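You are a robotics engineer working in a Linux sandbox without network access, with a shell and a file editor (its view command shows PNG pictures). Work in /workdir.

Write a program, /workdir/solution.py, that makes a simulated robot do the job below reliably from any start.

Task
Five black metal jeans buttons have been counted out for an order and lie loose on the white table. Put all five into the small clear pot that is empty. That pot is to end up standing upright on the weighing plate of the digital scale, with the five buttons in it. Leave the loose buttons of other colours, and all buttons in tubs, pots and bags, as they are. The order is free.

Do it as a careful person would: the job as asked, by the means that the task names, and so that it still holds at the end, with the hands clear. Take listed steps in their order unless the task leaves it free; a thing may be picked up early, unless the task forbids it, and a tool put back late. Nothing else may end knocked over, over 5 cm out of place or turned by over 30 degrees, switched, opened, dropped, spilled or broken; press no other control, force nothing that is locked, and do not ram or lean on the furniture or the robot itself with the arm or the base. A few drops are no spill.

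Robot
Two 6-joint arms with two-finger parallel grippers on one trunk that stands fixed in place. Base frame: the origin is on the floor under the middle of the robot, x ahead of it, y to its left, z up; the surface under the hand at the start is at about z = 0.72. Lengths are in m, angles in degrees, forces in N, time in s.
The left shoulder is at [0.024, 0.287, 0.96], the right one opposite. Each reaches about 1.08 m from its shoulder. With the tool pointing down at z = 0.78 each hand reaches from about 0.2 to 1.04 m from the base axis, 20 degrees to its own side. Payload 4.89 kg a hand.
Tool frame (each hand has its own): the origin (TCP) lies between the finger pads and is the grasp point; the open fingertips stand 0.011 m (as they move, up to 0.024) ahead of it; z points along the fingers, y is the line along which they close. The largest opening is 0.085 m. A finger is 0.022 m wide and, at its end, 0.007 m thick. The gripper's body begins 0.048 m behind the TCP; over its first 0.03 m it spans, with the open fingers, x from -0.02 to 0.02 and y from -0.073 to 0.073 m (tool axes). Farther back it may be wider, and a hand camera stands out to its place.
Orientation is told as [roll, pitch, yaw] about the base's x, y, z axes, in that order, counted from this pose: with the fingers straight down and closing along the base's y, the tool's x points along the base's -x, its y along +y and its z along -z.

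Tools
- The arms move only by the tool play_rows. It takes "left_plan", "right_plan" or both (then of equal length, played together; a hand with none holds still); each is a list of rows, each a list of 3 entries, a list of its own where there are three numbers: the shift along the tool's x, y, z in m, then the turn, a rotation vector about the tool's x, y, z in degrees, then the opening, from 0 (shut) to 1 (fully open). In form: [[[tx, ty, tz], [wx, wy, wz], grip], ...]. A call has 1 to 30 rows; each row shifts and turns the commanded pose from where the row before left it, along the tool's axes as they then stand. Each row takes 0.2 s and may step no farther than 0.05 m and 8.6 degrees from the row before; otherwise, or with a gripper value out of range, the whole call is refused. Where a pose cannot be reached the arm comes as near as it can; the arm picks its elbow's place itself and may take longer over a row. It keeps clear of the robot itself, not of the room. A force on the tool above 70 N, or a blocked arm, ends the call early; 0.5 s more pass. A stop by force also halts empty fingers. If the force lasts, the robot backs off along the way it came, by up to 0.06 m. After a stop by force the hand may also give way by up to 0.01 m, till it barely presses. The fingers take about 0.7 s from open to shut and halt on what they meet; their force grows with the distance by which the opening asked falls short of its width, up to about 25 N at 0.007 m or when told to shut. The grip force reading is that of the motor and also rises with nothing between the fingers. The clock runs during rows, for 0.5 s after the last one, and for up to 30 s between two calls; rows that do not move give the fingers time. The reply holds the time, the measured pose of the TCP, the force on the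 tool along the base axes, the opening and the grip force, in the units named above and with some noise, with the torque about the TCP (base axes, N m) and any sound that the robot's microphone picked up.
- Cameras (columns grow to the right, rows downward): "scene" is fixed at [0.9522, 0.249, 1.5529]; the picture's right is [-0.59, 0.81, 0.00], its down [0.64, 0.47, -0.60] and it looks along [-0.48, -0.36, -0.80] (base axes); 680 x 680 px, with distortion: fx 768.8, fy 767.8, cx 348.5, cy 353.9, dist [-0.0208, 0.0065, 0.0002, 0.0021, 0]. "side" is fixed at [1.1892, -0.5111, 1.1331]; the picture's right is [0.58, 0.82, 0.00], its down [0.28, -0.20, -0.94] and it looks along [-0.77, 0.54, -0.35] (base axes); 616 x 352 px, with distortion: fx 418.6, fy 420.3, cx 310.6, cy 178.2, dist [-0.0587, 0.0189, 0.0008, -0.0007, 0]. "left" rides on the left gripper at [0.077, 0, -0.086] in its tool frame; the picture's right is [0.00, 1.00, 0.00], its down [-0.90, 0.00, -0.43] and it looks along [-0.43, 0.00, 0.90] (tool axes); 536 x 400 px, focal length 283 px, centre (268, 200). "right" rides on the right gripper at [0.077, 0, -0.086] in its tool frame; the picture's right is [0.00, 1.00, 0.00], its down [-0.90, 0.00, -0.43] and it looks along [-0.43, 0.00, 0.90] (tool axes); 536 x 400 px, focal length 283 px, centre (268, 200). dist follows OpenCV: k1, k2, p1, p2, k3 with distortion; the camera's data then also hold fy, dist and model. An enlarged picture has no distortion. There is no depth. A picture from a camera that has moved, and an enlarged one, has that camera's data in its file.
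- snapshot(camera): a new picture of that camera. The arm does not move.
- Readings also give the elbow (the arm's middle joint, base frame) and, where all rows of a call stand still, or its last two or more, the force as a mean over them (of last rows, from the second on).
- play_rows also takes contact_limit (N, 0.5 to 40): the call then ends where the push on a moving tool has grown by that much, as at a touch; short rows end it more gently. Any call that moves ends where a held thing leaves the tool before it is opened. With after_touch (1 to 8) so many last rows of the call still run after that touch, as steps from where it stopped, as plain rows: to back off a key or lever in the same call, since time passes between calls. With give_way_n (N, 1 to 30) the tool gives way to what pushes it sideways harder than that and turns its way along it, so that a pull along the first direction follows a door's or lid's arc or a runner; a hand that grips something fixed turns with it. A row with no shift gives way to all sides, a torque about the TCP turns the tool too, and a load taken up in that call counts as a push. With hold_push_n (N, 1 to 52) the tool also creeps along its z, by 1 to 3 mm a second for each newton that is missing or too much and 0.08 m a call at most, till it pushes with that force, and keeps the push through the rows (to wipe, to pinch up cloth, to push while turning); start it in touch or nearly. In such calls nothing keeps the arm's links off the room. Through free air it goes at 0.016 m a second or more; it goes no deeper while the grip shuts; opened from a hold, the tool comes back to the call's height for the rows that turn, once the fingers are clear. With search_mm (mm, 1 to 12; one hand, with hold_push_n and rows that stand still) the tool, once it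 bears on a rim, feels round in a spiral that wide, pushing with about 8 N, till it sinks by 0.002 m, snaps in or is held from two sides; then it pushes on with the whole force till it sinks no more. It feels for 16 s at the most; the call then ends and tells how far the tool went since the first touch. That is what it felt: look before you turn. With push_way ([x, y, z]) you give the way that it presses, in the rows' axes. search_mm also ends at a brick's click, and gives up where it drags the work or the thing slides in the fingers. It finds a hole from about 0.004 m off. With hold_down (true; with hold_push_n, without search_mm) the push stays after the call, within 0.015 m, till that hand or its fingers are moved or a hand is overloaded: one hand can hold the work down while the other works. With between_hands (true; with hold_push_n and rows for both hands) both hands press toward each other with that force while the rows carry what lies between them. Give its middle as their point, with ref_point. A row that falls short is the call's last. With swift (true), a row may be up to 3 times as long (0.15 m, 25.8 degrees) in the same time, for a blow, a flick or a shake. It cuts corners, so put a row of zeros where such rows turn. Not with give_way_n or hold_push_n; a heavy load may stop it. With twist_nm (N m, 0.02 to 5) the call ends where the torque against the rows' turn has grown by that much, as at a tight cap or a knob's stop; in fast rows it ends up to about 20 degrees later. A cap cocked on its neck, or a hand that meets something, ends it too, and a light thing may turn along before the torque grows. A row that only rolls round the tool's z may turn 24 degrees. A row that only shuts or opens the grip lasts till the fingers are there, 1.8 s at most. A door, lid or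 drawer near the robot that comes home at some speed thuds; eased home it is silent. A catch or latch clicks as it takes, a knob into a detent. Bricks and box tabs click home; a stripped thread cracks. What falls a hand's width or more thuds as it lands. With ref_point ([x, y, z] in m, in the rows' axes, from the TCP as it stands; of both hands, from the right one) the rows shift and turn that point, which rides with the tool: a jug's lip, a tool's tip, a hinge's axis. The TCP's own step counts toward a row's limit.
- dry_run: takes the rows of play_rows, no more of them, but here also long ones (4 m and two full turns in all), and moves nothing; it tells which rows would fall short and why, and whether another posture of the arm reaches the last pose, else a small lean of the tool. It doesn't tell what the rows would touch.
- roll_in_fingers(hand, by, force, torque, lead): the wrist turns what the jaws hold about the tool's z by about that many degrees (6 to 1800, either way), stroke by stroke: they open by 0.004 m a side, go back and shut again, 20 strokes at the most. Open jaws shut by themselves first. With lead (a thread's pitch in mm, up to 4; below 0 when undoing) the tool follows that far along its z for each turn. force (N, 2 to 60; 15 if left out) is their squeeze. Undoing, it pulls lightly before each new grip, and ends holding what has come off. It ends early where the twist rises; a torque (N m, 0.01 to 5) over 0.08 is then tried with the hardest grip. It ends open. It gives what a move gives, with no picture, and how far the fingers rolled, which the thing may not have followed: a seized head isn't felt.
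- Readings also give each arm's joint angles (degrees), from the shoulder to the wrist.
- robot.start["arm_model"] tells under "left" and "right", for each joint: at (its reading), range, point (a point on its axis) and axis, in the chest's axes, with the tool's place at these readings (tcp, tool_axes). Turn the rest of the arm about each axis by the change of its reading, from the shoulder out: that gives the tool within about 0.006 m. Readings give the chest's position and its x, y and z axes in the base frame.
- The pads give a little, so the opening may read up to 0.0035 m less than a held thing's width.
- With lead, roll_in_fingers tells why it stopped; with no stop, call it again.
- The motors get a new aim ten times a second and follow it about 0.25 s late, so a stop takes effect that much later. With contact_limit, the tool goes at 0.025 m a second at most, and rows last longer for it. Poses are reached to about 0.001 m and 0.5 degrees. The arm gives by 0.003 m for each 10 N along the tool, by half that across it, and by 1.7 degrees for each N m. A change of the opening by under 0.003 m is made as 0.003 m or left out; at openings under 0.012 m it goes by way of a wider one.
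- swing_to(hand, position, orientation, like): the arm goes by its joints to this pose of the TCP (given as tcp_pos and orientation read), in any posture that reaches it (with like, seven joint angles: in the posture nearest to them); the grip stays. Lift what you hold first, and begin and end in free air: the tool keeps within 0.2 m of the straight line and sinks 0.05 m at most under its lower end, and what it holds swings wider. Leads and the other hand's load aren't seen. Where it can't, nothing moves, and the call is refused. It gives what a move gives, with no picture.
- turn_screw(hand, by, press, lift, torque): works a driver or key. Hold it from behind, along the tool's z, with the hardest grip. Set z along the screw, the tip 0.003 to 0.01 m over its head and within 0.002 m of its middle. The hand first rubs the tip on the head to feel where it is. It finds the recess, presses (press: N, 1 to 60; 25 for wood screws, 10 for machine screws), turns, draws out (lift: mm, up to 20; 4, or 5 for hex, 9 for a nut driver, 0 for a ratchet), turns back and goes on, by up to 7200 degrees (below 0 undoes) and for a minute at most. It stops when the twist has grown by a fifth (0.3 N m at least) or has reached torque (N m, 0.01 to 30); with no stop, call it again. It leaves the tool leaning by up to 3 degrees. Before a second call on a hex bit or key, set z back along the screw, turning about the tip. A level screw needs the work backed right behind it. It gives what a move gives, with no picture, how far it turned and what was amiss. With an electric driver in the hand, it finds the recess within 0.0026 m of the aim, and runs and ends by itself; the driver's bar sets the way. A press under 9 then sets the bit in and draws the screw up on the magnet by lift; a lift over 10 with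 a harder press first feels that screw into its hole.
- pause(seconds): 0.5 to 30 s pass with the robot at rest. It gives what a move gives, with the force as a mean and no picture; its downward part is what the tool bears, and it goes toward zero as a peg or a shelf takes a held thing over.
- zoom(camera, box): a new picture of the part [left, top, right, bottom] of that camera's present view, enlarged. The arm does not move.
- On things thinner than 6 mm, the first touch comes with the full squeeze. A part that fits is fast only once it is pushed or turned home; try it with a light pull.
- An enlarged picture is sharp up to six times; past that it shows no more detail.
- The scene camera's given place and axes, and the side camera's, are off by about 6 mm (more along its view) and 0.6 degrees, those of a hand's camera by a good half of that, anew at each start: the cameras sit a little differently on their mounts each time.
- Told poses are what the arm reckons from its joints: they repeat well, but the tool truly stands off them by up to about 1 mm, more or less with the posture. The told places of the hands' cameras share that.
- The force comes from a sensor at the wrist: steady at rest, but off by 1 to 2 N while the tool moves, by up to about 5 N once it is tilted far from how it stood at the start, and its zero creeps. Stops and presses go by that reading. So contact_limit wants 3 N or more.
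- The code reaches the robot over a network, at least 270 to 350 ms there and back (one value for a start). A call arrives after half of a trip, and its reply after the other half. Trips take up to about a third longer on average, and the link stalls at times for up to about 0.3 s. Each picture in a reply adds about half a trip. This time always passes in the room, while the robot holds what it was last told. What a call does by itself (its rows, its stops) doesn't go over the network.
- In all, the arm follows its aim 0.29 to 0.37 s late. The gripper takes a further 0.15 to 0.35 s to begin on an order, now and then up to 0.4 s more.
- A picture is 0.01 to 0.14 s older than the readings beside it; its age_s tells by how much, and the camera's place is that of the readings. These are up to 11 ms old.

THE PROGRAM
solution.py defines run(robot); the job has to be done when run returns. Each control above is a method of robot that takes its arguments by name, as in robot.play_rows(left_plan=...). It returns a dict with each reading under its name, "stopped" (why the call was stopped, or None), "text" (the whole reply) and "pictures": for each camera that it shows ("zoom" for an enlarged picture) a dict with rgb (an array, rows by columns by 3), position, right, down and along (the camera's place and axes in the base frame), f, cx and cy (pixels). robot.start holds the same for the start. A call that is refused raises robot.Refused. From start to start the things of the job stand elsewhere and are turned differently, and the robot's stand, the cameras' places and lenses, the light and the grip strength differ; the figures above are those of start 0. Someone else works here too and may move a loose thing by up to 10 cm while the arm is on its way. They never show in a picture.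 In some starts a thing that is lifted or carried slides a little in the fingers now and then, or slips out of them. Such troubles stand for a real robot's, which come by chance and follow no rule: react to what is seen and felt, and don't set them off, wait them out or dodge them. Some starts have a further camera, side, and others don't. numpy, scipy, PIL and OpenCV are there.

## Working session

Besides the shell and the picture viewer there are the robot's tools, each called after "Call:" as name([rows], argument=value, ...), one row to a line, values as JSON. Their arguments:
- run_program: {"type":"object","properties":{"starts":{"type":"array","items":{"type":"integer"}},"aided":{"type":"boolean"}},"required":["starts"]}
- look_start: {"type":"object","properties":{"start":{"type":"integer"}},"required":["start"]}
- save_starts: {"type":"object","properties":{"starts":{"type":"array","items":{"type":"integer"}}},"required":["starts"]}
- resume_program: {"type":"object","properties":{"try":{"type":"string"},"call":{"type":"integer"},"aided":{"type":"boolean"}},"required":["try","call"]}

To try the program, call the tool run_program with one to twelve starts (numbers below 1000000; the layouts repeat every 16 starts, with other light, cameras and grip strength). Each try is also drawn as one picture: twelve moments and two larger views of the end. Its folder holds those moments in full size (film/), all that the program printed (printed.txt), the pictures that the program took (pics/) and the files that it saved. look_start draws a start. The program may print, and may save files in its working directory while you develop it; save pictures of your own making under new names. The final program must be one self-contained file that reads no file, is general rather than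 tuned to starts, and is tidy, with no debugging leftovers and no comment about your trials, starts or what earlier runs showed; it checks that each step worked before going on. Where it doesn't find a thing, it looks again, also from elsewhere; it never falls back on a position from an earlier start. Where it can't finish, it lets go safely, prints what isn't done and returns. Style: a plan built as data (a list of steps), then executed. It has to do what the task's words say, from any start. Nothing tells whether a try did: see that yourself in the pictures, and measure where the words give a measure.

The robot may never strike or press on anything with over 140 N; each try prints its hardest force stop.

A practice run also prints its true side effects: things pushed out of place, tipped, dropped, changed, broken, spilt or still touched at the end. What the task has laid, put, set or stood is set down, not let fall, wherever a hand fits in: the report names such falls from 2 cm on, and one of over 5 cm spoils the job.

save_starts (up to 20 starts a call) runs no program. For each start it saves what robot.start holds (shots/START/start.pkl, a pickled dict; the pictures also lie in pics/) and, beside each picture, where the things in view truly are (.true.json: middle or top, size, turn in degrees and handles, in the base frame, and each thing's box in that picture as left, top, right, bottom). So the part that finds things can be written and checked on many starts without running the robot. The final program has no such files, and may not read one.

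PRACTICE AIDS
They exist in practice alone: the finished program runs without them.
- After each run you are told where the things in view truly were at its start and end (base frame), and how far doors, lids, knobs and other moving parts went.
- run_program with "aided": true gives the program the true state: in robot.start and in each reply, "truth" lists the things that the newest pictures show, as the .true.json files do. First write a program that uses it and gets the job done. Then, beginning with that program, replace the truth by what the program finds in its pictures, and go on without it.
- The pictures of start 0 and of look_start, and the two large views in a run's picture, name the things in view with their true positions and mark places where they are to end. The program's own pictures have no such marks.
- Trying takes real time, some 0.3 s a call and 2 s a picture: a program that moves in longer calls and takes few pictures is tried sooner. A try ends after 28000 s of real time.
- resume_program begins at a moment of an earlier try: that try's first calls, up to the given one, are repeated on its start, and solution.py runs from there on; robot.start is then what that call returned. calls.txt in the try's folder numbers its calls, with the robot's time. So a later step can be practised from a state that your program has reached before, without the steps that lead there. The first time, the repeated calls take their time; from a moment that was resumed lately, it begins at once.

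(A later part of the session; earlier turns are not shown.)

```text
put button 3 into the pot: done
pick up button 4: done
put button 4 into the pot: done
pick up button 5: done
put button 5 into the pot: done
stand the pot on the weighing plate: done
take the hand clear: done
The job is done.

start 107: the program ran to its end; ended at 204 s after 109 calls; force stops 0; side effects: none; picture: runs/021_start107/film.png
truly, at the start (base frame, m): 17 mm jeans button middle [0.483, 0.004, 0.724], turned 21.0 degrees; weighing pot middle [0.519, -0.17, 0.742], turned -76.0 degrees; 17 mm jeans button middle [0.469, 0.039, 0.724], turned 142.0 degrees; 17 mm jeans button middle [0.661, -0.053, 0.724], turned 17.0 degrees; 17 mm jeans button middle [0.52, -0.066, 0.724], turned -136.0 degrees; 17 mm jeans button middle [0.576, -0.012, 0.724], turned -145.0 degrees; digital scale pan top [0.847, -0.049, 0.738], turned 86.0 degrees; marker pen middle [0.714, 0.203, 0.729], turned 80.0 degrees; marker cap middle [0.665, 0.21, 0.73], turned 80.0 degrees; packing slip middle [0.67, 0.295, 0.72], its own corners [[0.707, 0.243, 0.72], [0.707, 0.347, 0.72], [0.633, 0.347, 0.72], [0.633, 0.243, 0.72]], 100% lying open; ink pad middle [0.8, 0.295, 0.728], turned 90.0 degrees; sorting pot middle [0.805, 0.125, 0.742], turned 84.0 degrees; 20 mm bronze jeans button middle [0.787, 0.136, 0.727], turned -98.0 degrees; big button tub middle [0.786, -0.431, 0.764], turned 88.0 degrees; small parcel middle [0.69, 0.07, 0.737], turned 94.0 degrees; 20 mm bronze jeans button middle [0.787, 0.114, 0.727], turned -150.0 degrees
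truly, at the end (base frame, m): 17 mm jeans button middle [0.871, -0.061, 0.745], turned 56.0 degrees; weighing pot middle [0.848, -0.049, 0.76], turned -94.0 degrees; 17 mm jeans button middle [0.845, -0.038, 0.745], turned 117.0 degrees; 17 mm jeans button middle [0.872, -0.039, 0.745], turned -2.0 degrees; 17 mm jeans button middle [0.826, -0.058, 0.745], turned -153.0 degrees; 17 mm jeans button middle [0.825, -0.037, 0.745], turned 178.0 degrees; digital scale pan top [0.847, -0.049, 0.738], turned 86.0 degrees; folded cloth middle [0.587, -0.388, 0.722], its own corners [[0.712, -0.506, 0.721], [0.712, -0.263, 0.721], [0.646, -0.262, 0.722], [0.636, -0.514, 0.721]], 61% lying open; packing slip middle [0.67, 0.295, 0.72], its own corners [[0.707, 0.243, 0.72], [0.707, 0.347, 0.72], [0.633, 0.347, 0.72], [0.633, 0.243, 0.72]], 100% lying open; big tub lid middle [0.538, 0.19, 0.725], turned 90.0 degrees; 14 mm shank button middle [0.727, -0.501, 0.743], turned -45.0 degrees; 14 mm shank button middle [0.725, -0.437, 0.73], turned -76.0 degrees; 17 mm bronze jeans button middle [0.736, -0.462, 0.739], turned -36.0 degrees; 14 mm shank button middle [0.724, -0.501, 0.737], turned -104.0 degrees; 17 mm jeans button middle [0.729, -0.491, 0.737], turned 156.0 degrees; 17 mm jeans button middle [0.73, -0.42, 0.73], turned 29.0 degrees
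truly, parts that move: digital scale tare button slides from 0 (shut) to 2 (open) mm: -0 at the start, -0 to -0 on the way, -0 at the end
move the idle hand aside: done
calibrate the hand camera: done
find the scale: done
find the pot: done
find button 1: done
pick up button 1: done
put button 1 into the pot: done
pick up button 2: done
put button 2 into the pot: done
pick up button 3: done
put button 3 into the pot: done
pick up button 4: done
put button 4 into the pot: done
pick up button 5: done
put button 5 into the pot: done
stand the pot on the weighing plate: done
take the hand clear: done
The job is done.

start 108: the program ran to its end; ended at 207 s after 109 calls; force stops 0; side effects: none; picture: runs/021_start108/film.png
truly, at the start (base frame, m): 17 mm jeans button middle [0.523, -0.106, 0.724], turned 164.0 degrees; weighing pot middle [0.723, -0.099, 0.742], turned -168.0 degrees; 17 mm jeans button middle [0.676, 0.1, 0.724], turned 30.0 degrees; 17 mm jeans button middle [0.617, 0.04, 0.724], turned -46.0 degrees; 17 mm jeans button middle [0.528, 0.067, 0.724], turned 99.0 degrees; 17 mm jeans button middle [0.642, -0.085, 0.724], turned -118.0 degrees; digital scale pan top [0.897, 0.001, 0.738], turned 86.0 degrees; marker cap middle [0.715, 0.26, 0.73], turned 80.0 degrees; marker pen middle [0.764, 0.253, 0.729], turned 80.0 degrees; packing slip middle [0.72, 0.345, 0.72], its own corners [[0.757, 0.293, 0.72], [0.757, 0.397, 0.72], [0.683, 0.397, 0.72], [0.683, 0.293, 0.72]], 100% lying open; big tub lid middle [0.588, 0.24, 0.725], turned 90.0 degrees; ink pad middle [0.85, 0.345, 0.728], turned 90.0 degrees; small parcel middle [0.74, 0.12, 0.737], turned 94.0 degrees; 20 mm bronze jeans button middle [0.837, 0.186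, 0.727], turned -98.0 degrees; folded cloth middle [0.637, -0.338, 0.722], its own corners [[0.762, -0.456, 0.721], [0.762, -0.213, 0.721], [0.696, -0.212, 0.722], [0.686, -0.464, 0.721]], 61% lying open; sorting pot middle [0.855, 0.175, 0.742], turned 84.0 degrees
truly, at the end (base frame, m): 17 mm jeans button middle [0.919, -0.009, 0.745], turned 174.0 degrees; weighing pot middle [0.896, 0.001, 0.76], turned 176.0 degrees; 17 mm jeans button middle [0.919, 0.013, 0.745], turned -62.0 degrees; 17 mm jeans button middle [0.877, 0.015, 0.745], turned -86.0 degrees; 17 mm jeans button middle [0.895, -0.009, 0.745], turned 57.0 degrees; 17 mm jeans button middle [0.875, -0.007, 0.745], turned -123.0 degrees; digital scale pan top [0.897, 0.001, 0.738], turned 86.0 degrees; folded cloth middle [0.637, -0.338, 0.722], its own corners [[0.762, -0.456, 0.721], [0.762, -0.213, 0.721], [0.696, -0.212, 0.722], [0.686, -0.464, 0.721]], 61% lying open; big tub lid middle [0.588, 0.24, 0.725], turned 90.0 degrees; pot lid middle [0.355, 0.22, 0.725], turned 90.0 degrees; packing slip middle [0.72, 0.345, 0.72], its own corners [[0.757, 0.293, 0.72], [0.757, 0.397, 0.72], [0.683, 0.397, 0.72], [0.683, 0.293, 0.72]], 100% lying open; marker cap middle [0.715, 0.26, 0.73], turned 80.0 degrees; 17 mm bronze jeans button middle [0.786, -0.412, 0.739], turned -36.0 degrees; 14 mm shank button middle [0.775, -0.387, 0.73], turned -76.0 degrees; 14 mm shank button middle [0.785, -0.425, 0.738], turned -57.0 degrees; folded cloth middle [0.638, -0.66, 0.721], its own corners [[0.539, -0.841, 0.721], [0.549, -0.488, 0.721], [0.554, -0.494, 0.722], [0.545, -0.838, 0.722]], 54% lying open
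truly, parts that move: digital scale tare button slides from 0 (shut) to 2 (open) mm: -0 at the start, -0 to -0 on the way, -0 at the end
move the idle hand aside: done
calibrate the hand camera: done
find the scale: done
find the pot: done
find button 1: done
pick up button 1: done
put button 1 into the pot: done
pick up button 2: done
put button 2 into the pot: done
pick up button 3: done
put button 3 into the pot: done
pick up button 4: done
put button 4 into the pot: done
pick up button 5: done
put button 5 into the pot: done
stand the pot on the weighing plate: done
take the hand clear: done
The job is done.

start 109: the program ran to its end; ended at 199 s after 109 calls; force stops 0; side effects: none; picture: runs/021_start109/film.png
truly, at the start (base frame, m): 17 mm jeans button middle [0.578, 0.015, 0.724], turned -150.0 degrees; weighing pot middle [0.585, -0.111, 0.742], turned 91.0 degrees; 17 mm jeans button middle [0.505, -0.109, 0.724], turned -112.0 degrees; 17 mm jeans button middle [0.509, -0.222, 0.724], turned 9.0 degrees; 17 mm jeans button middle [0.545, -0.221, 0.724], turned 135.0 degrees; 17 mm jeans button middle [0.487, 0.013, 0.724], turned 45.0 degrees; digital scale pan top [0.847, -0.048, 0.738], turned 86.0 degrees; folded cloth middle [0.588, -0.388, 0.722], its own corners [[0.712, -0.506, 0.721], [0.712, -0.263, 0.721], [0.646, -0.262, 0.722], [0.637, -0.514, 0.721]], 61% lying open; 14 mm shank button middle [0.736, -0.406, 0.727], turned -129.0 degrees; 17 mm jeans button middle [0.73, -0.419, 0.73], turned 29.0 degrees; big button tub middle [0.786, -0.43, 0.764], turned 89.0 degrees; 14 mm shank button middle [0.725, -0.437, 0.73], turned -75.0 degrees; 20 mm copper jeans button middle [0.742, -0.437, 0.733],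 turned -21.0 degrees; 17 mm bronze jeans button middle [0.737, -0.461, 0.739], turned -36.0 degrees; 20 mm bronze jeans button middle [0.757, -0.414, 0.728], turned -31.0 degrees; 17 mm jeans button middle [0.757, -0.445, 0.737], turned -38.0 degrees
truly, at the end (base frame, m): 17 mm jeans button middle [0.869, -0.061, 0.745], turned -123.0 degrees; weighing pot middle [0.848, -0.049, 0.76], turned 86.0 degrees; 17 mm jeans button middle [0.826, -0.057, 0.745], turned -126.0 degrees; 17 mm jeans button middle [0.871, -0.038, 0.745], turned -3.0 degrees; 17 mm jeans button middle [0.827, -0.036, 0.745], turned 115.0 degrees; 17 mm jeans button middle [0.847, -0.037, 0.745], turned 14.0 degrees; digital scale pan top [0.847, -0.048, 0.738], turned 86.0 degrees; folded cloth middle [0.588, -0.388, 0.722], its own corners [[0.712, -0.506, 0.721], [0.712, -0.263, 0.721], [0.646, -0.262, 0.722], [0.637, -0.514, 0.721]], 61% lying open; big tub lid middle [0.538, 0.19, 0.725], turned 90.0 degrees; packing slip middle [0.67, 0.295, 0.72], its own corners [[0.707, 0.243, 0.72], [0.707, 0.347, 0.72], [0.633, 0.347, 0.72], [0.633, 0.243, 0.72]], 100% lying open; 14 mm shank button middle [0.725, -0.437, 0.73], turned -75.0 degrees; 17 mm bronze jeans button middle [0.737, -0.461, 0.739], turned -36.0 degrees; 17 mm jeans button middle [0.73, -0.419, 0.73], turned 29.0 degrees; 14 mm shank button middle [0.736, -0.475, 0.738], turned -57.0 degrees; 20 mm copper jeans button middle [0.742, -0.437, 0.733], turned -21.0 degrees; 17 mm jeans button middle [0.741, -0.487, 0.742], turned 170.0 degrees
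truly, parts that move: digital scale tare button slides from 0 (shut) to 2 (open) mm: -0 at the start, -0 to -0 on the way, -0 at the end
move the idle hand aside: done
calibrate the hand camera: done
find the scale: done
find the pot: done
find button 1: done
pick up button 1: done
put button 1 into the pot: done
pick up button 2: done
put button 2 into the pot: done
pick up button 3: done
put button 3 into the pot: done
pick up button 4: done
put button 4 into the pot: done
pick up button 5: done
put button 5 into the pot: done
stand the pot on the weighing plate: done
take the hand clear: done
The job is done.

start 110: the program ran to its end; ended at 284 s after 155 calls; force stops 0; side effects: none; picture: runs/021_start110/film.png
truly, at the start (base frame, m): 17 mm jeans button middle [0.474, -0.102, 0.724], turned -121.0 degrees; weighing pot middle [0.664, -0.125, 0.742], turned 5.0 degrees; 17 mm jeans button middle [0.53, -0.13, 0.724], turned 93.0 degrees; 17 mm jeans button middle [0.55, 0.078, 0.724], turned -155.0 degrees; 17 mm jeans button middle [0.531, -0.166, 0.724], turned 165.0 degrees; 17 mm jeans button middle [0.673, 0.038, 0.724], turned 169.0 degrees; digital scale pan top [0.847, 0.001, 0.738], turned 86.0 degrees; small parcel middle [0.69, 0.12, 0.737], turned 94.0 degrees; big tub lid middle [0.538, 0.24, 0.725], turned 90.0 degrees; marker cap middle [0.665, 0.26, 0.73], turned 80.0 degrees; marker pen middle [0.714, 0.253, 0.729], turned 80.0 degrees; folded cloth middle [0.587, -0.338, 0.722], its own corners [[0.712, -0.456, 0.721], [0.712, -0.213, 0.721], [0.646, -0.212, 0.722], [0.636, -0.464, 0.721]], 61% lying open; sorting pot middle [0.805, 0.175, 0.742], turned 84.0 degrees; 20 mm bronze jeans button middle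 [0.787, 0.164, 0.727], turned -150.0 degrees; 20 mm bronze jeans button middle [0.787, 0.186, 0.727], turned -98.0 degrees; 13 mm shank button middle [0.7, -0.01, 0.723], turned 140.0 degrees
truly, at the end (base frame, m): 17 mm jeans button middle [0.871, 0.012, 0.745], turned -123.0 degrees; weighing pot middle [0.848, 0.001, 0.76], turned -4.0 degrees; 17 mm jeans button middle [0.827, -0.011, 0.746], turned 51.0 degrees; 17 mm jeans button middle [0.848, 0.012, 0.745], turned 177.0 degrees; 17 mm jeans button middle [0.828, 0.014, 0.745], turned 178.0 degrees; 17 mm jeans button middle [0.87, -0.012, 0.745], turned 175.0 degrees; digital scale pan top [0.847, 0.001, 0.738], turned 86.0 degrees; folded cloth middle [0.587, -0.338, 0.722], its own corners [[0.712, -0.456, 0.721], [0.712, -0.213, 0.721], [0.646, -0.212, 0.722], [0.636, -0.464, 0.721]], 61% lying open; big tub lid middle [0.538, 0.24, 0.725], turned 90.0 degrees; packing slip middle [0.67, 0.345, 0.72], its own corners [[0.707, 0.293, 0.72], [0.707, 0.397, 0.72], [0.633, 0.397, 0.72], [0.633, 0.293, 0.72]], 100% lying open; 14 mm shank button middle [0.727, -0.451, 0.743], turned -45.0 degrees; 14 mm shank button middle [0.724, -0.451, 0.737], turned -104.0 degrees; 17 mm jeans button middle [0.729, -0.441, 0.737], turned 156.0 degrees; marker cap middle [0.665, 0.26, 0.73], turned 80.0 degrees; 17 mm bronze jeans button middle [0.736, -0.412, 0.739], turned -36.0 degrees; 14 mm shank button middle [0.735, -0.425, 0.738], turned -57.0 degrees
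truly, parts that move: digital scale tare button slides from 0 (shut) to 2 (open) mm: -0 at the start, -0 to -0 on the way, -0 at the end
move the idle hand aside: done
calibrate the hand camera: done
find the scale: done
find the pot: done
find button 1: done
pick up button 1: done
put button 1 into the pot: what the hand held has slipped out
find the pot: done
find button 1: done
pick up button 1: done
put button 1 into the pot: done
pick up button 2: done
put button 2 into the pot: what the hand held has slipped out
find the pot: done
find button 2: done
pick up button 2: done
put button 2 into the pot: done
pick up button 3: done
put button 3 into the pot: what the hand held has slipped out
find the pot: done
find button 3: done
pick up button 3: done
put button 3 into the pot: done
pick up button 4: done
put button 4 into the pot: done
pick up button 5: done
put button 5 into the pot: done
stand the pot on the weighing plate: done
take the hand clear: done
The job is done.

start 111: the program ran to its end; ended at 204 s after 109 calls; force stops 0; side effects: none; picture: runs/021_start111/film.png
truly, at the start (base frame, m): 17 mm jeans button middle [0.596, 0.104, 0.724], turned 90.0 degrees; weighing pot middle [0.666, -0.125, 0.742], turned -39.0 degrees; 17 mm jeans button middle [0.719, 0.026, 0.724], turned 41.0 degrees; 17 mm jeans button middle [0.549, -0.132, 0.724], turned 171.0 degrees; 17 mm jeans button middle [0.542, -0.082, 0.724], turned -10.0 degrees; 17 mm jeans button middle [0.579, 0.019, 0.724], turned -178.0 degrees; digital scale pan top [0.847, 0.001, 0.738], turned 86.0 degrees; folded cloth middle [0.587, -0.338, 0.722], its own corners [[0.712, -0.456, 0.721], [0.712, -0.213, 0.721], [0.646, -0.212, 0.722], [0.636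, -0.464, 0.721]], 61% lying open; small parcel middle [0.69, 0.12, 0.737], turned 94.0 degrees; marker cap middle [0.665, 0.26, 0.73], turned 80.0 degrees; big tub lid middle [0.538, 0.24, 0.725], turned 90.0 degrees; marker pen middle [0.714, 0.253, 0.729], turned 80.0 degrees; sorting pot middle [0.805, 0.175, 0.742], turned 84.0 degrees; 20 mm bronze jeans button middle [0.787, 0.164, 0.727], turned -150.0 degrees; 20 mm bronze jeans button middle [0.787, 0.186, 0.727], turned -98.0 degrees; 17 mm jeans button middle [0.73, -0.37, 0.73], turned 29.0 degrees
truly, at the end (base frame, m): 17 mm jeans button middle [0.852, -0.009, 0.745], turned -5.0 degrees; weighing pot middle [0.848, 0.002, 0.76], turned -94.0 degrees; 17 mm jeans button middle [0.871, -0.01, 0.745], turned 57.0 degrees; 17 mm jeans button middle [0.827, -0.008, 0.745], turned 115.0 degrees; 17 mm jeans button middle [0.828, 0.014, 0.745], turned -90.0 degrees; 17 mm jeans button middle [0.872, 0.013, 0.745], turned 114.0 degrees; digital scale pan top [0.847, 0.001, 0.738], turned 86.0 degrees; folded cloth middle [0.587, -0.338, 0.722], its own corners [[0.712, -0.456, 0.721], [0.712, -0.213, 0.721], [0.646, -0.212, 0.722], [0.636, -0.464, 0.721]], 61% lying open; big tub lid middle [0.538, 0.24, 0.725], turned 90.0 degrees; packing slip middle [0.67, 0.345, 0.72], its own corners [[0.707, 0.293, 0.72], [0.707, 0.397, 0.72], [0.633, 0.397, 0.72], [0.633, 0.293, 0.72]], 100% lying open; 14 mm shank button middle [0.727, -0.451, 0.743], turned -45.0 degrees; 14 mm shank button middle [0.724, -0.451, 0.737], turned -104.0 degrees; 17 mm jeans button middle [0.729, -0.441, 0.737], turned 156.0 degrees; marker cap middle [0.665, 0.26, 0.73], turned 80.0 degrees; 17 mm bronze jeans button middle [0.736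, -0.412, 0.739], turned -36.0 degrees; 14 mm shank button middle [0.735, -0.425, 0.738], turned -57.0 degrees
truly, parts that move: digital scale tare button slides from 0 (shut) to 2 (open) mm: -0 at the start, -0 to -0 on the way, -0 at the end
move the idle hand aside: done
calibrate the hand camera: done
find the scale: done
find the pot: done
find button 1: done
pick up button 1: done
put button 1 into the pot: done
pick up button 2: done
put button 2 into the pot: done
pick up button 3: done
put button 3 into the pot: done
pick up button 4: done
put button 4 into the pot: done
pick up button 5: done
put button 5 into the pot: done
stand the pot on the weighing plate: done
take the hand clear: done
The job is done.
```

View /workdir/runs/021_start110/film.png

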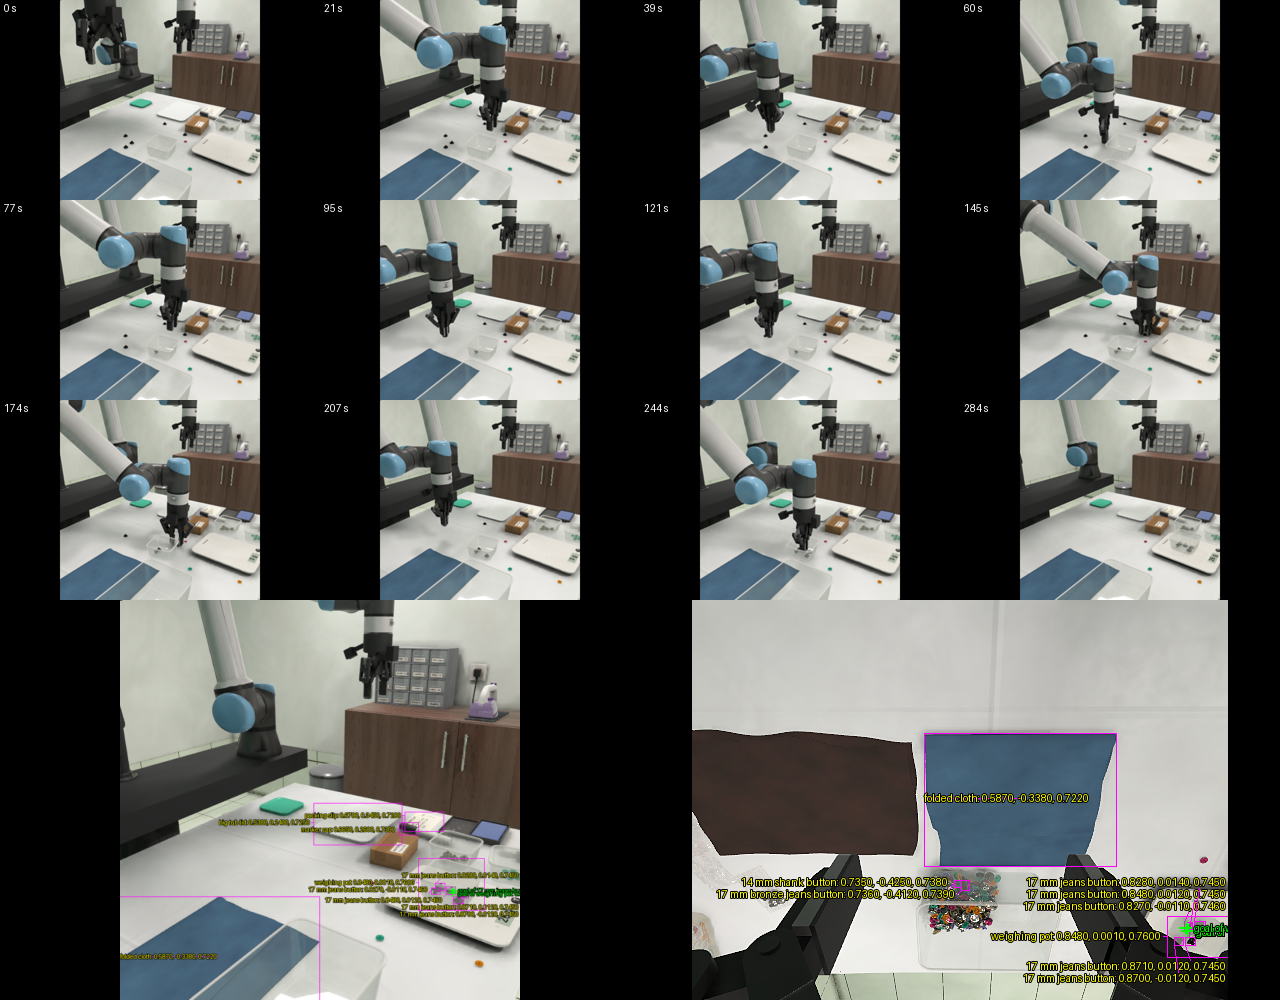

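Call:
run_program(starts=[112,113,114,115,4000,4001,4002,4003,70005,70010,500011,500013])

```text
start 112: the program ran to its end; ended at 203 s after 109 calls; force stops 0; side effects: none; picture: runs/022_start112/film.png
truly, at the start (base frame, m): 17 mm jeans button middle [0.452, -0.036, 0.724], turned 148.0 degrees; weighing pot middle [0.574, -0.128, 0.742], turned -176.0 degrees; 17 mm jeans button middle [0.58, 0.008, 0.724], turned -17.0 degrees; 17 mm jeans button middle [0.424, -0.167, 0.724], turned -175.0 degrees; 17 mm jeans button middle [0.578, -0.028, 0.724], turned 96.0 degrees; 17 mm jeans button middle [0.545, 0.102, 0.724], turned -90.0 degrees; digital scale pan top [0.797, 0.001, 0.738], turned 86.0 degrees; marker cap middle [0.615, 0.26, 0.73], turned 80.0 degrees; marker pen middle [0.664, 0.253, 0.729], turned 80.0 degrees; small parcel middle [0.64, 0.12, 0.737], turned 94.0 degrees; packing slip middle [0.62, 0.345, 0.72], its own corners [[0.657, 0.293, 0.72], [0.657, 0.397, 0.72], [0.583, 0.397, 0.72], [0.583, 0.293, 0.72]], 100% lying open; sorting pot middle [0.755, 0.175, 0.742], turned 84.0 degrees; 20 mm bronze jeans button middle [0.737, 0.186, 0.727], turned -98.0 degrees; big tub lid middle [0.488, 0.24, 0.725], turned 90.0 degrees; 20 mm bronze jeans button middle [0.737, 0.164, 0.727], turned -150.0 degrees; folded cloth middle [0.537, -0.338, 0.722], its own corners [[0.662, -0.456, 0.721], [0.662, -0.213, 0.721], [0.596, -0.212, 0.722], [0.586, -0.464, 0.721]], 61% lying open
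truly, at the end (base frame, m): 17 mm jeans button middle [0.82, -0.01, 0.745], turned 178.0 degrees; weighing pot middle [0.798, 0.002, 0.76], turned 176.0 degrees; 17 mm jeans button middle [0.779, 0.014, 0.745], turned -62.0 degrees; 17 mm jeans button middle [0.821, 0.011, 0.745], turned 177.0 degrees; 17 mm jeans button middle [0.775, -0.008, 0.745], turned 29.0 degrees; 17 mm jeans button middle [0.797, -0.009, 0.745], turned 179.0 degrees; digital scale pan top [0.797, 0.001, 0.738], turned 86.0 degrees; folded cloth middle [0.537, -0.338, 0.722], its own corners [[0.662, -0.456, 0.721], [0.662, -0.213, 0.721], [0.596, -0.212, 0.722], [0.586, -0.464, 0.721]], 61% lying open; packing slip middle [0.62, 0.345, 0.72], its own corners [[0.657, 0.293, 0.72], [0.657, 0.397, 0.72], [0.583, 0.397, 0.72], [0.583, 0.293, 0.72]], 100% lying open; big tub lid middle [0.488, 0.24, 0.725], turned 90.0 degrees; 17 mm jeans button middle [0.679, -0.441, 0.737], turned 156.0 degrees; 17 mm bronze jeans button middle [0.686, -0.412, 0.739], turned -36.0 degrees; 14 mm shank button middle [0.685, -0.425, 0.738], turned -57.0 degrees; 17 mm jeans button middle [0.691, -0.437, 0.742], turned 170.0 degrees; 17 mm jeans button middle [0.681, -0.463, 0.737], turned -53.0 degrees; 14 mm shank button middle [0.698, -0.42, 0.741], turned -63.0 degrees
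truly, parts that move: digital scale tare button slides from 0 (shut) to 2 (open) mm: -0 at the start, -0 to -0 on the way, -0 at the end
move the idle hand aside: done
calibrate the hand camera: done
find the scale: done
find the pot: done
find button 1: done
pick up button 1: done
put button 1 into the pot: done
pick up button 2: done
put button 2 into the pot: done
pick up button 3: done
put button 3 into the pot: done
pick up button 4: done
put button 4 into the pot: done
pick up button 5: done
put button 5 into the pot: done
stand the pot on the weighing plate: done
take the hand clear: done
The job is done.

start 113: the program ran to its end; ended at 204 s after 109 calls; force stops 0; side effects: none; picture: runs/022_start113/film.png
truly, at the start (base frame, m): 17 mm jeans button middle [0.423, -0.137, 0.724], turned -103.0 degrees; weighing pot middle [0.54, -0.067, 0.742], turned 3.0 degrees; 17 mm jeans button middle [0.562, 0.064, 0.724], turned 66.0 degrees; 17 mm jeans button middle [0.414, -0.041, 0.724], turned -57.0 degrees; 17 mm jeans button middle [0.565, 0.015, 0.724], turned 108.0 degrees; 17 mm jeans button middle [0.625, 0.014, 0.724], turned 131.0 degrees; digital scale pan top [0.797, 0.001, 0.738], turned 86.0 degrees; sorting pot middle [0.755, 0.175, 0.742], turned 84.0 degrees; marker pen middle [0.664, 0.253, 0.729], turned 80.0 degrees; 20 mm bronze jeans button middle [0.737, 0.186, 0.727], turned -98.0 degrees; small parcel middle [0.64, 0.12, 0.737], turned 94.0 degrees; 20 mm bronze jeans button middle [0.737, 0.164, 0.727], turned -150.0 degrees; marker cap middle [0.615, 0.26, 0.73], turned 80.0 degrees; 20 mm bronze jeans button middle [0.755, 0.175, 0.727], turned 104.0 degrees; folded cloth middle [0.537, -0.338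, 0.722], its own corners [[0.662, -0.456, 0.721], [0.662, -0.213, 0.721], [0.596, -0.212, 0.722], [0.586, -0.464, 0.721]], 61% lying open; 20 mm bronze jeans button middle [0.773, 0.186, 0.727], turned 12.0 degrees
truly, at the end (base frame, m): 17 mm jeans button middle [0.794, -0.011, 0.745], turned -126.0 degrees; weighing pot middle [0.798, 0.0, 0.76], turned -4.0 degrees; 17 mm jeans button middle [0.82, 0.01, 0.745], turned 35.0 degrees; 17 mm jeans button middle [0.82, -0.012, 0.745], turned -40.0 degrees; 17 mm jeans button middle [0.775, -0.009, 0.745], turned 31.0 degrees; 17 mm jeans button middle [0.776, 0.013, 0.745], turned 150.0 degrees; digital scale pan top [0.797, 0.001, 0.738], turned 86.0 degrees; folded cloth middle [0.537, -0.338, 0.722], its own corners [[0.662, -0.456, 0.721], [0.662, -0.213, 0.721], [0.596, -0.212, 0.722], [0.586, -0.464, 0.721]], 61% lying open; packing slip middle [0.62, 0.345, 0.72], its own corners [[0.657, 0.293, 0.72], [0.657, 0.397, 0.72], [0.583, 0.397, 0.72], [0.583, 0.293, 0.72]], 100% lying open; 14 mm shank button middle [0.677, -0.451, 0.743], turned -45.0 degrees; big tub lid middle [0.488, 0.24, 0.725], turned 90.0 degrees; 17 mm jeans button middle [0.679, -0.441, 0.737], turned 156.0 degrees; 17 mm bronze jeans button middle [0.686, -0.412, 0.739], turned -36.0 degrees; 14 mm shank button middle [0.685, -0.425, 0.738], turned -57.0 degrees; 14 mm shank button middle [0.675, -0.387, 0.73], turned -76.0 degrees; 17 mm jeans button middle [0.691, -0.437, 0.742], turned 170.0 degrees
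truly, parts that move: digital scale tare button slides from 0 (shut) to 2 (open) mm: -0 at the start, -0 to -0 on the way, -0 at the end
move the idle hand aside: done
calibrate the hand camera: done
find the scale: done
find the pot: done
find button 1: done
pick up button 1: done
put button 1 into the pot: done
pick up button 2: done
put button 2 into the pot: done
pick up button 3: done
put button 3 into the pot: done
pick up button 4: done
put button 4 into the pot: done
pick up button 5: done
put button 5 into the pot: done
stand the pot on the weighing plate: done
take the hand clear: done
The job is done.

start 114: the program ran to its end; ended at 197 s after 109 calls; force stops 0; side effects: none; picture: runs/022_start114/film.png
truly, at the start (base frame, m): 17 mm jeans button middle [0.552, -0.064, 0.724], turned 61.0 degrees; weighing pot middle [0.64, -0.11, 0.742], turned 102.0 degrees; 17 mm jeans button middle [0.574, 0.061, 0.724], turned 85.0 degrees; 17 mm jeans button middle [0.572, -0.013, 0.724], turned -150.0 degrees; 17 mm jeans button middle [0.505, -0.069, 0.724], turned 15.0 degrees; 17 mm jeans button middle [0.63, -0.029, 0.724], turned -116.0 degrees; digital scale pan top [0.847, 0.001, 0.738], turned 86.0 degrees; big tub lid middle [0.538, 0.24, 0.725], turned 90.0 degrees; marker cap middle [0.665, 0.26, 0.73], turned 80.0 degrees; small parcel middle [0.69, 0.12, 0.737], turned 94.0 degrees; marker pen middle [0.714, 0.253, 0.729], turned 80.0 degrees; packing slip middle [0.67, 0.345, 0.72], its own corners [[0.707, 0.293, 0.72], [0.707, 0.397, 0.72], [0.633, 0.397, 0.72], [0.633, 0.293, 0.72]], 100% lying open; folded cloth middle [0.587, -0.338, 0.722], its own corners [[0.712, -0.456, 0.721], [0.712, -0.213, 0.721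], [0.646, -0.212, 0.722], [0.636, -0.464, 0.721]], 61% lying open; 20 mm bronze jeans button middle [0.787, 0.186, 0.727], turned -98.0 degrees; 20 mm bronze jeans button middle [0.787, 0.164, 0.727], turned -150.0 degrees; sorting pot middle [0.805, 0.175, 0.742], turned 84.0 degrees
truly, at the end (base frame, m): 17 mm jeans button middle [0.827, 0.014, 0.745], turned 55.0 degrees; weighing pot middle [0.848, 0.001, 0.76], turned 86.0 degrees; 17 mm jeans button middle [0.847, 0.012, 0.745], turned 55.0 degrees; 17 mm jeans button middle [0.871, -0.011, 0.745], turned -123.0 degrees; 17 mm jeans button middle [0.872, 0.012, 0.745], turned -2.0 degrees; 17 mm jeans button middle [0.828, -0.012, 0.745], turned -66.0 degrees; digital scale pan top [0.847, 0.001, 0.738], turned 86.0 degrees; folded cloth middle [0.587, -0.338, 0.722], its own corners [[0.712, -0.456, 0.721], [0.712, -0.213, 0.721], [0.646, -0.212, 0.722], [0.636, -0.464, 0.721]], 61% lying open; big tub lid middle [0.538, 0.24, 0.725], turned 90.0 degrees; packing slip middle [0.67, 0.345, 0.72], its own corners [[0.707, 0.293, 0.72], [0.707, 0.397, 0.72], [0.633, 0.397, 0.72], [0.633, 0.293, 0.72]], 100% lying open; 14 mm shank button middle [0.727, -0.451, 0.743], turned -45.0 degrees; 17 mm jeans button middle [0.729, -0.441, 0.737], turned 156.0 degrees; marker cap middle [0.665, 0.26, 0.73], turned 80.0 degrees; 17 mm bronze jeans button middle [0.736, -0.412, 0.739], turned -36.0 degrees; 14 mm shank button middle [0.735, -0.425, 0.738], turned -57.0 degrees; 14 mm shank button middle [0.725, -0.387, 0.73], turned -76.0 degrees
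truly, parts that move: digital scale tare button slides from 0 (shut) to 2 (open) mm: -0 at the start, -0 to -0 on the way, -0 at the end
move the idle hand aside: done
calibrate the hand camera: done
find the scale: done
find the pot: done
find button 1: done
pick up button 1: done
put button 1 into the pot: done
pick up button 2: done
put button 2 into the pot: done
pick up button 3: done
put button 3 into the pot: done
pick up button 4: done
put button 4 into the pot: done
pick up button 5: done
put button 5 into the pot: done
stand the pot on the weighing plate: done
take the hand clear: done
The job is done.

start 115: the program ran to its end; ended at 274 s after 155 calls; force stops 0; side effects: none; picture: runs/022_start115/film.png
truly, at the start (base frame, m): 17 mm jeans button middle [0.531, -0.139, 0.724], turned 24.0 degrees; weighing pot middle [0.657, -0.051, 0.742], turned 106.0 degrees; 17 mm jeans button middle [0.589, 0.14, 0.724], turned -29.0 degrees; 17 mm jeans button middle [0.52, 0.032, 0.724], turned -141.0 degrees; 17 mm jeans button middle [0.552, 0.093, 0.724], turned -32.0 degrees; 17 mm jeans button middle [0.47, -0.049, 0.724], turned -24.0 degrees; digital scale pan top [0.847, 0.051, 0.738], turned 86.0 degrees; big button tub middle [0.786, -0.331, 0.764], turned 88.0 degrees; 14 mm shank button middle [0.736, -0.306, 0.727], turned -129.0 degrees; 17 mm jeans button middle [0.73, -0.32, 0.73], turned 29.0 degrees; small parcel middle [0.69, 0.17, 0.737], turned 94.0 degrees; 20 mm copper jeans button middle [0.742, -0.337, 0.733], turned -21.0 degrees; folded cloth middle [0.587, -0.288, 0.722], its own corners [[0.712, -0.406, 0.721], [0.712, -0.163, 0.721], [0.646, -0.162, 0.722], [0.636, -0.414, 0.721]], 61% lying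 open; 14 mm shank button middle [0.725, -0.337, 0.73], turned -76.0 degrees; 20 mm bronze jeans button middle [0.757, -0.315, 0.728], turned -31.0 degrees; 14 mm shank button middle [0.738, -0.323, 0.726], turned 162.0 degrees
truly, at the end (base frame, m): 17 mm jeans button middle [0.858, 0.042, 0.745], turned 85.0 degrees; weighing pot middle [0.849, 0.052, 0.76], turned 86.0 degrees; 17 mm jeans button middle [0.879, 0.061, 0.745], turned 0.0 degrees; 17 mm jeans button middle [0.834, 0.042, 0.745], turned -153.0 degrees; 17 mm jeans button middle [0.834, 0.064, 0.745], turned -63.0 degrees; 17 mm jeans button middle [0.878, 0.038, 0.745], turned -57.0 degrees; digital scale pan top [0.847, 0.051, 0.738], turned 86.0 degrees; big tub lid middle [0.538, 0.29, 0.725], turned 90.0 degrees; folded cloth middle [0.587, -0.288, 0.722], its own corners [[0.712, -0.406, 0.721], [0.712, -0.163, 0.721], [0.646, -0.162, 0.722], [0.636, -0.414, 0.721]], 61% lying open; packing slip middle [0.67, 0.395, 0.72], its own corners [[0.707, 0.343, 0.72], [0.707, 0.447, 0.72], [0.633, 0.447, 0.72], [0.633, 0.343, 0.72]], 100% lying open; marker cap middle [0.665, 0.31, 0.73], turned 80.0 degrees; 14 mm shank button middle [0.727, -0.401, 0.743], turned -45.0 degrees; folded cloth middle [0.588, -0.61, 0.721], its own corners [[0.489, -0.791, 0.721], [0.499, -0.438, 0.721], [0.504, -0.444, 0.722], [0.495, -0.788, 0.722]], 54% lying open; pot lid middle [0.305, 0.27, 0.725], turned 90.0 degrees; 17 mm jeans button middle [0.729, -0.391, 0.737], turned 156.0 degrees; 17 mm jeans button middle [0.731, -0.413, 0.737], turned -53.0 degrees
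truly, parts that move: digital scale tare button slides from 0 (shut) to 2 (open) mm: -0 at the start, -0 to -0 on the way, -0 at the end
move the idle hand aside: done
calibrate the hand camera: done
find the scale: done
find the pot: done
find button 1: done
pick up button 1: done
put button 1 into the pot: what the hand held has slipped out
find the pot: done
find button 1: done
pick up button 1: done
put button 1 into the pot: what the hand held has slipped out
find the pot: done
find button 1: done
pick up button 1: done
put button 1 into the pot: done
pick up button 2: done
put button 2 into the pot: done
pick up button 3: done
put button 3 into the pot: done
pick up button 4: done
put button 4 into the pot: done
make room at button 5: done
pick up button 5: done
put button 5 into the pot: done
stand the pot on the weighing plate: done
take the hand clear: done
The job is done.

start 4000: the program ran to its end; ended at 200 s after 109 calls; force stops 0; side effects: none; picture: runs/022_start4000/film.png
truly, at the start (base frame, m): 17 mm jeans button middle [0.452, -0.036, 0.724], turned 148.0 degrees; weighing pot middle [0.574, -0.128, 0.742], turned -176.0 degrees; 17 mm jeans button middle [0.58, 0.008, 0.724], turned -17.0 degrees; 17 mm jeans button middle [0.424, -0.167, 0.724], turned -175.0 degrees; 17 mm jeans button middle [0.578, -0.028, 0.724], turned 96.0 degrees; 17 mm jeans button middle [0.545, 0.102, 0.724], turned -90.0 degrees; digital scale pan top [0.797, 0.001, 0.738], turned 86.0 degrees; big button tub middle [0.736, -0.381, 0.764], turned 88.0 degrees; 14 mm shank button middle [0.686, -0.356, 0.727], turned -129.0 degrees; 17 mm jeans button middle [0.68, -0.37, 0.73], turned 29.0 degrees; 20 mm copper jeans button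 middle [0.692, -0.387, 0.733], turned -21.0 degrees; folded cloth middle [0.537, -0.338, 0.722], its own corners [[0.662, -0.456, 0.721], [0.662, -0.213, 0.721], [0.596, -0.212, 0.722], [0.586, -0.464, 0.721]], 61% lying open; 14 mm shank button middle [0.675, -0.387, 0.73], turned -76.0 degrees; 20 mm bronze jeans button middle [0.707, -0.365, 0.728], turned -31.0 degrees; 17 mm bronze jeans button middle [0.686, -0.412, 0.739], turned -36.0 degrees; 14 mm shank button middle [0.688, -0.373, 0.726], turned 162.0 degrees
truly, at the end (base frame, m): 17 mm jeans button middle [0.82, -0.011, 0.745], turned 175.0 degrees; weighing pot middle [0.798, 0.001, 0.76], turned 176.0 degrees; 17 mm jeans button middle [0.777, 0.015, 0.745], turned -66.0 degrees; 17 mm jeans button middle [0.822, 0.011, 0.745], turned 177.0 degrees; 17 mm jeans button middle [0.776, -0.007, 0.745], turned 28.0 degrees; 17 mm jeans button middle [0.796, -0.009, 0.745], turned 179.0 degrees; digital scale pan top [0.797, 0.001, 0.738], turned 86.0 degrees; folded cloth middle [0.537, -0.338, 0.722], its own corners [[0.662, -0.456, 0.721], [0.662, -0.213, 0.721], [0.596, -0.212, 0.722], [0.586, -0.464, 0.721]], 61% lying open; packing slip middle [0.62, 0.345, 0.72], its own corners [[0.657, 0.293, 0.72], [0.657, 0.397, 0.72], [0.583, 0.397, 0.72], [0.583, 0.293, 0.72]], 100% lying open; 14 mm shank button middle [0.677, -0.451, 0.743], turned -45.0 degrees; big tub lid middle [0.488, 0.24, 0.725], turned 90.0 degrees; 17 mm jeans button middle [0.679, -0.441, 0.737], turned 156.0 degrees; 17 mm bronze jeans button middle [0.686, -0.412, 0.739], turned -36.0 degrees; 14 mm shank button middle [0.685, -0.425, 0.738], turned -57.0 degrees; 17 mm jeans button middle [0.691, -0.437, 0.742], turned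 170.0 degrees; 14 mm shank button middle [0.675, -0.387, 0.73], turned -76.0 degrees
truly, parts that move: digital scale tare button slides from 0 (shut) to 2 (open) mm: -0 at the start, -0 to -0 on the way, -0 at the end
move the idle hand aside: done
calibrate the hand camera: done
find the scale: done
find the pot: done
find button 1: done
pick up button 1: done
put button 1 into the pot: done
pick up button 2: done
put button 2 into the pot: done
pick up button 3: done
put button 3 into the pot: done
pick up button 4: done
put button 4 into the pot: done
pick up button 5: done
put button 5 into the pot: done
stand the pot on the weighing plate: done
take the hand clear: done
The job is done.

start 4001: the program ran to its end; ended at 271 s after 146 calls; force stops 0; side effects: none; picture: runs/022_start4001/film.png
truly, at the start (base frame, m): 17 mm jeans button middle [0.423, -0.137, 0.724], turned -103.0 degrees; weighing pot middle [0.54, -0.067, 0.742], turned 3.0 degrees; 17 mm jeans button middle [0.562, 0.064, 0.724], turned 66.0 degrees; 17 mm jeans button middle [0.414, -0.041, 0.724], turned -57.0 degrees; 17 mm jeans button middle [0.565, 0.015, 0.724], turned 108.0 degrees; 17 mm jeans button middle [0.625, 0.014, 0.724], turned 131.0 degrees; digital scale pan top [0.797, 0.002, 0.738], turned 86.0 degrees; folded cloth middle [0.538, -0.338, 0.722], its own corners [[0.662, -0.456, 0.721], [0.662, -0.213, 0.721], [0.596, -0.212, 0.722], [0.587, -0.464, 0.721]], 61% lying open; 17 mm jeans button middle [0.68, -0.369, 0.73], turned 29.0 degrees; 14 mm shank button middle [0.686, -0.356, 0.727], turned -129.0 degrees; 14 mm shank button middle [0.675, -0.387, 0.73], turned -75.0 degrees; 20 mm copper jeans button middle [0.692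, -0.387, 0.733], turned -21.0 degrees; 14 mm shank button middle [0.688, -0.373, 0.726], turned 162.0 degrees; 17 mm bronze jeans button middle [0.687, -0.411, 0.739], turned -36.0 degrees; 14 mm shank button middle [0.685, -0.386, 0.728], turned 173.0 degrees; 14 mm shank button middle [0.69, -0.399, 0.735], turned 100.0 degrees
truly, at the end (base frame, m): 17 mm jeans button middle [0.821, 0.011, 0.745], turned -62.0 degrees; weighing pot middle [0.798, 0.002, 0.76], turned -4.0 degrees; 17 mm jeans button middle [0.778, 0.014, 0.745], turned 57.0 degrees; 17 mm jeans button middle [0.8, 0.013, 0.745], turned -62.0 degrees; 17 mm jeans button middle [0.814, -0.01, 0.745], turned -112.0 degrees; 17 mm jeans button middle [0.776, -0.009, 0.745], turned 178.0 degrees; digital scale pan top [0.797, 0.002, 0.738], turned 86.0 degrees; folded cloth middle [0.538, -0.338, 0.722], its own corners [[0.662, -0.456, 0.721], [0.662, -0.213, 0.721], [0.596, -0.212, 0.722], [0.587, -0.464, 0.721]], 61% lying open; packing slip middle [0.62, 0.345, 0.72], its own corners [[0.657, 0.293, 0.72], [0.657, 0.397, 0.72], [0.583, 0.397, 0.72], [0.583, 0.293, 0.72]], 100% lying open; 14 mm shank button middle [0.677, -0.451, 0.743], turned -45.0 degrees; big tub lid middle [0.488, 0.24, 0.725], turned 90.0 degrees; 17 mm jeans button middle [0.679, -0.441, 0.737], turned 156.0 degrees; 17 mm bronze jeans button middle [0.687, -0.411, 0.739], turned -36.0 degrees; 14 mm shank button middle [0.686, -0.425, 0.738], turned -57.0 degrees; 17 mm jeans button middle [0.691, -0.437, 0.742], turned 170.0 degrees; 14 mm shank button middle [0.675, -0.387, 0.73], turned -75.0 degrees
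truly, parts that move: digital scale tare button slides from 0 (shut) to 2 (open) mm: -0 at the start, -0 to -0 on the way, -0 at the end
move the idle hand aside: done
calibrate the hand camera: done
find the scale: done
find the pot: done
find button 1: done
pick up button 1: done
put button 1 into the pot: what the hand held has slipped out
find the pot: done
find button 1: done
pick up button 1: the fingers did not get hold of the button
find the pot: done
find button 1: done
pick up button 1: done
put button 1 into the pot: done
pick up button 2: done
put button 2 into the pot: done
pick up button 3: done
put button 3 into the pot: done
pick up button 4: done
put button 4 into the pot: done
find button 5: done
pick up button 5: done
put button 5 into the pot: done
stand the pot on the weighing plate: done
take the hand clear: done
The job is done.

start 4002: the program ran to its end; ended at 201 s after 109 calls; force stops 0; side effects: none; picture: runs/022_start4002/film.png
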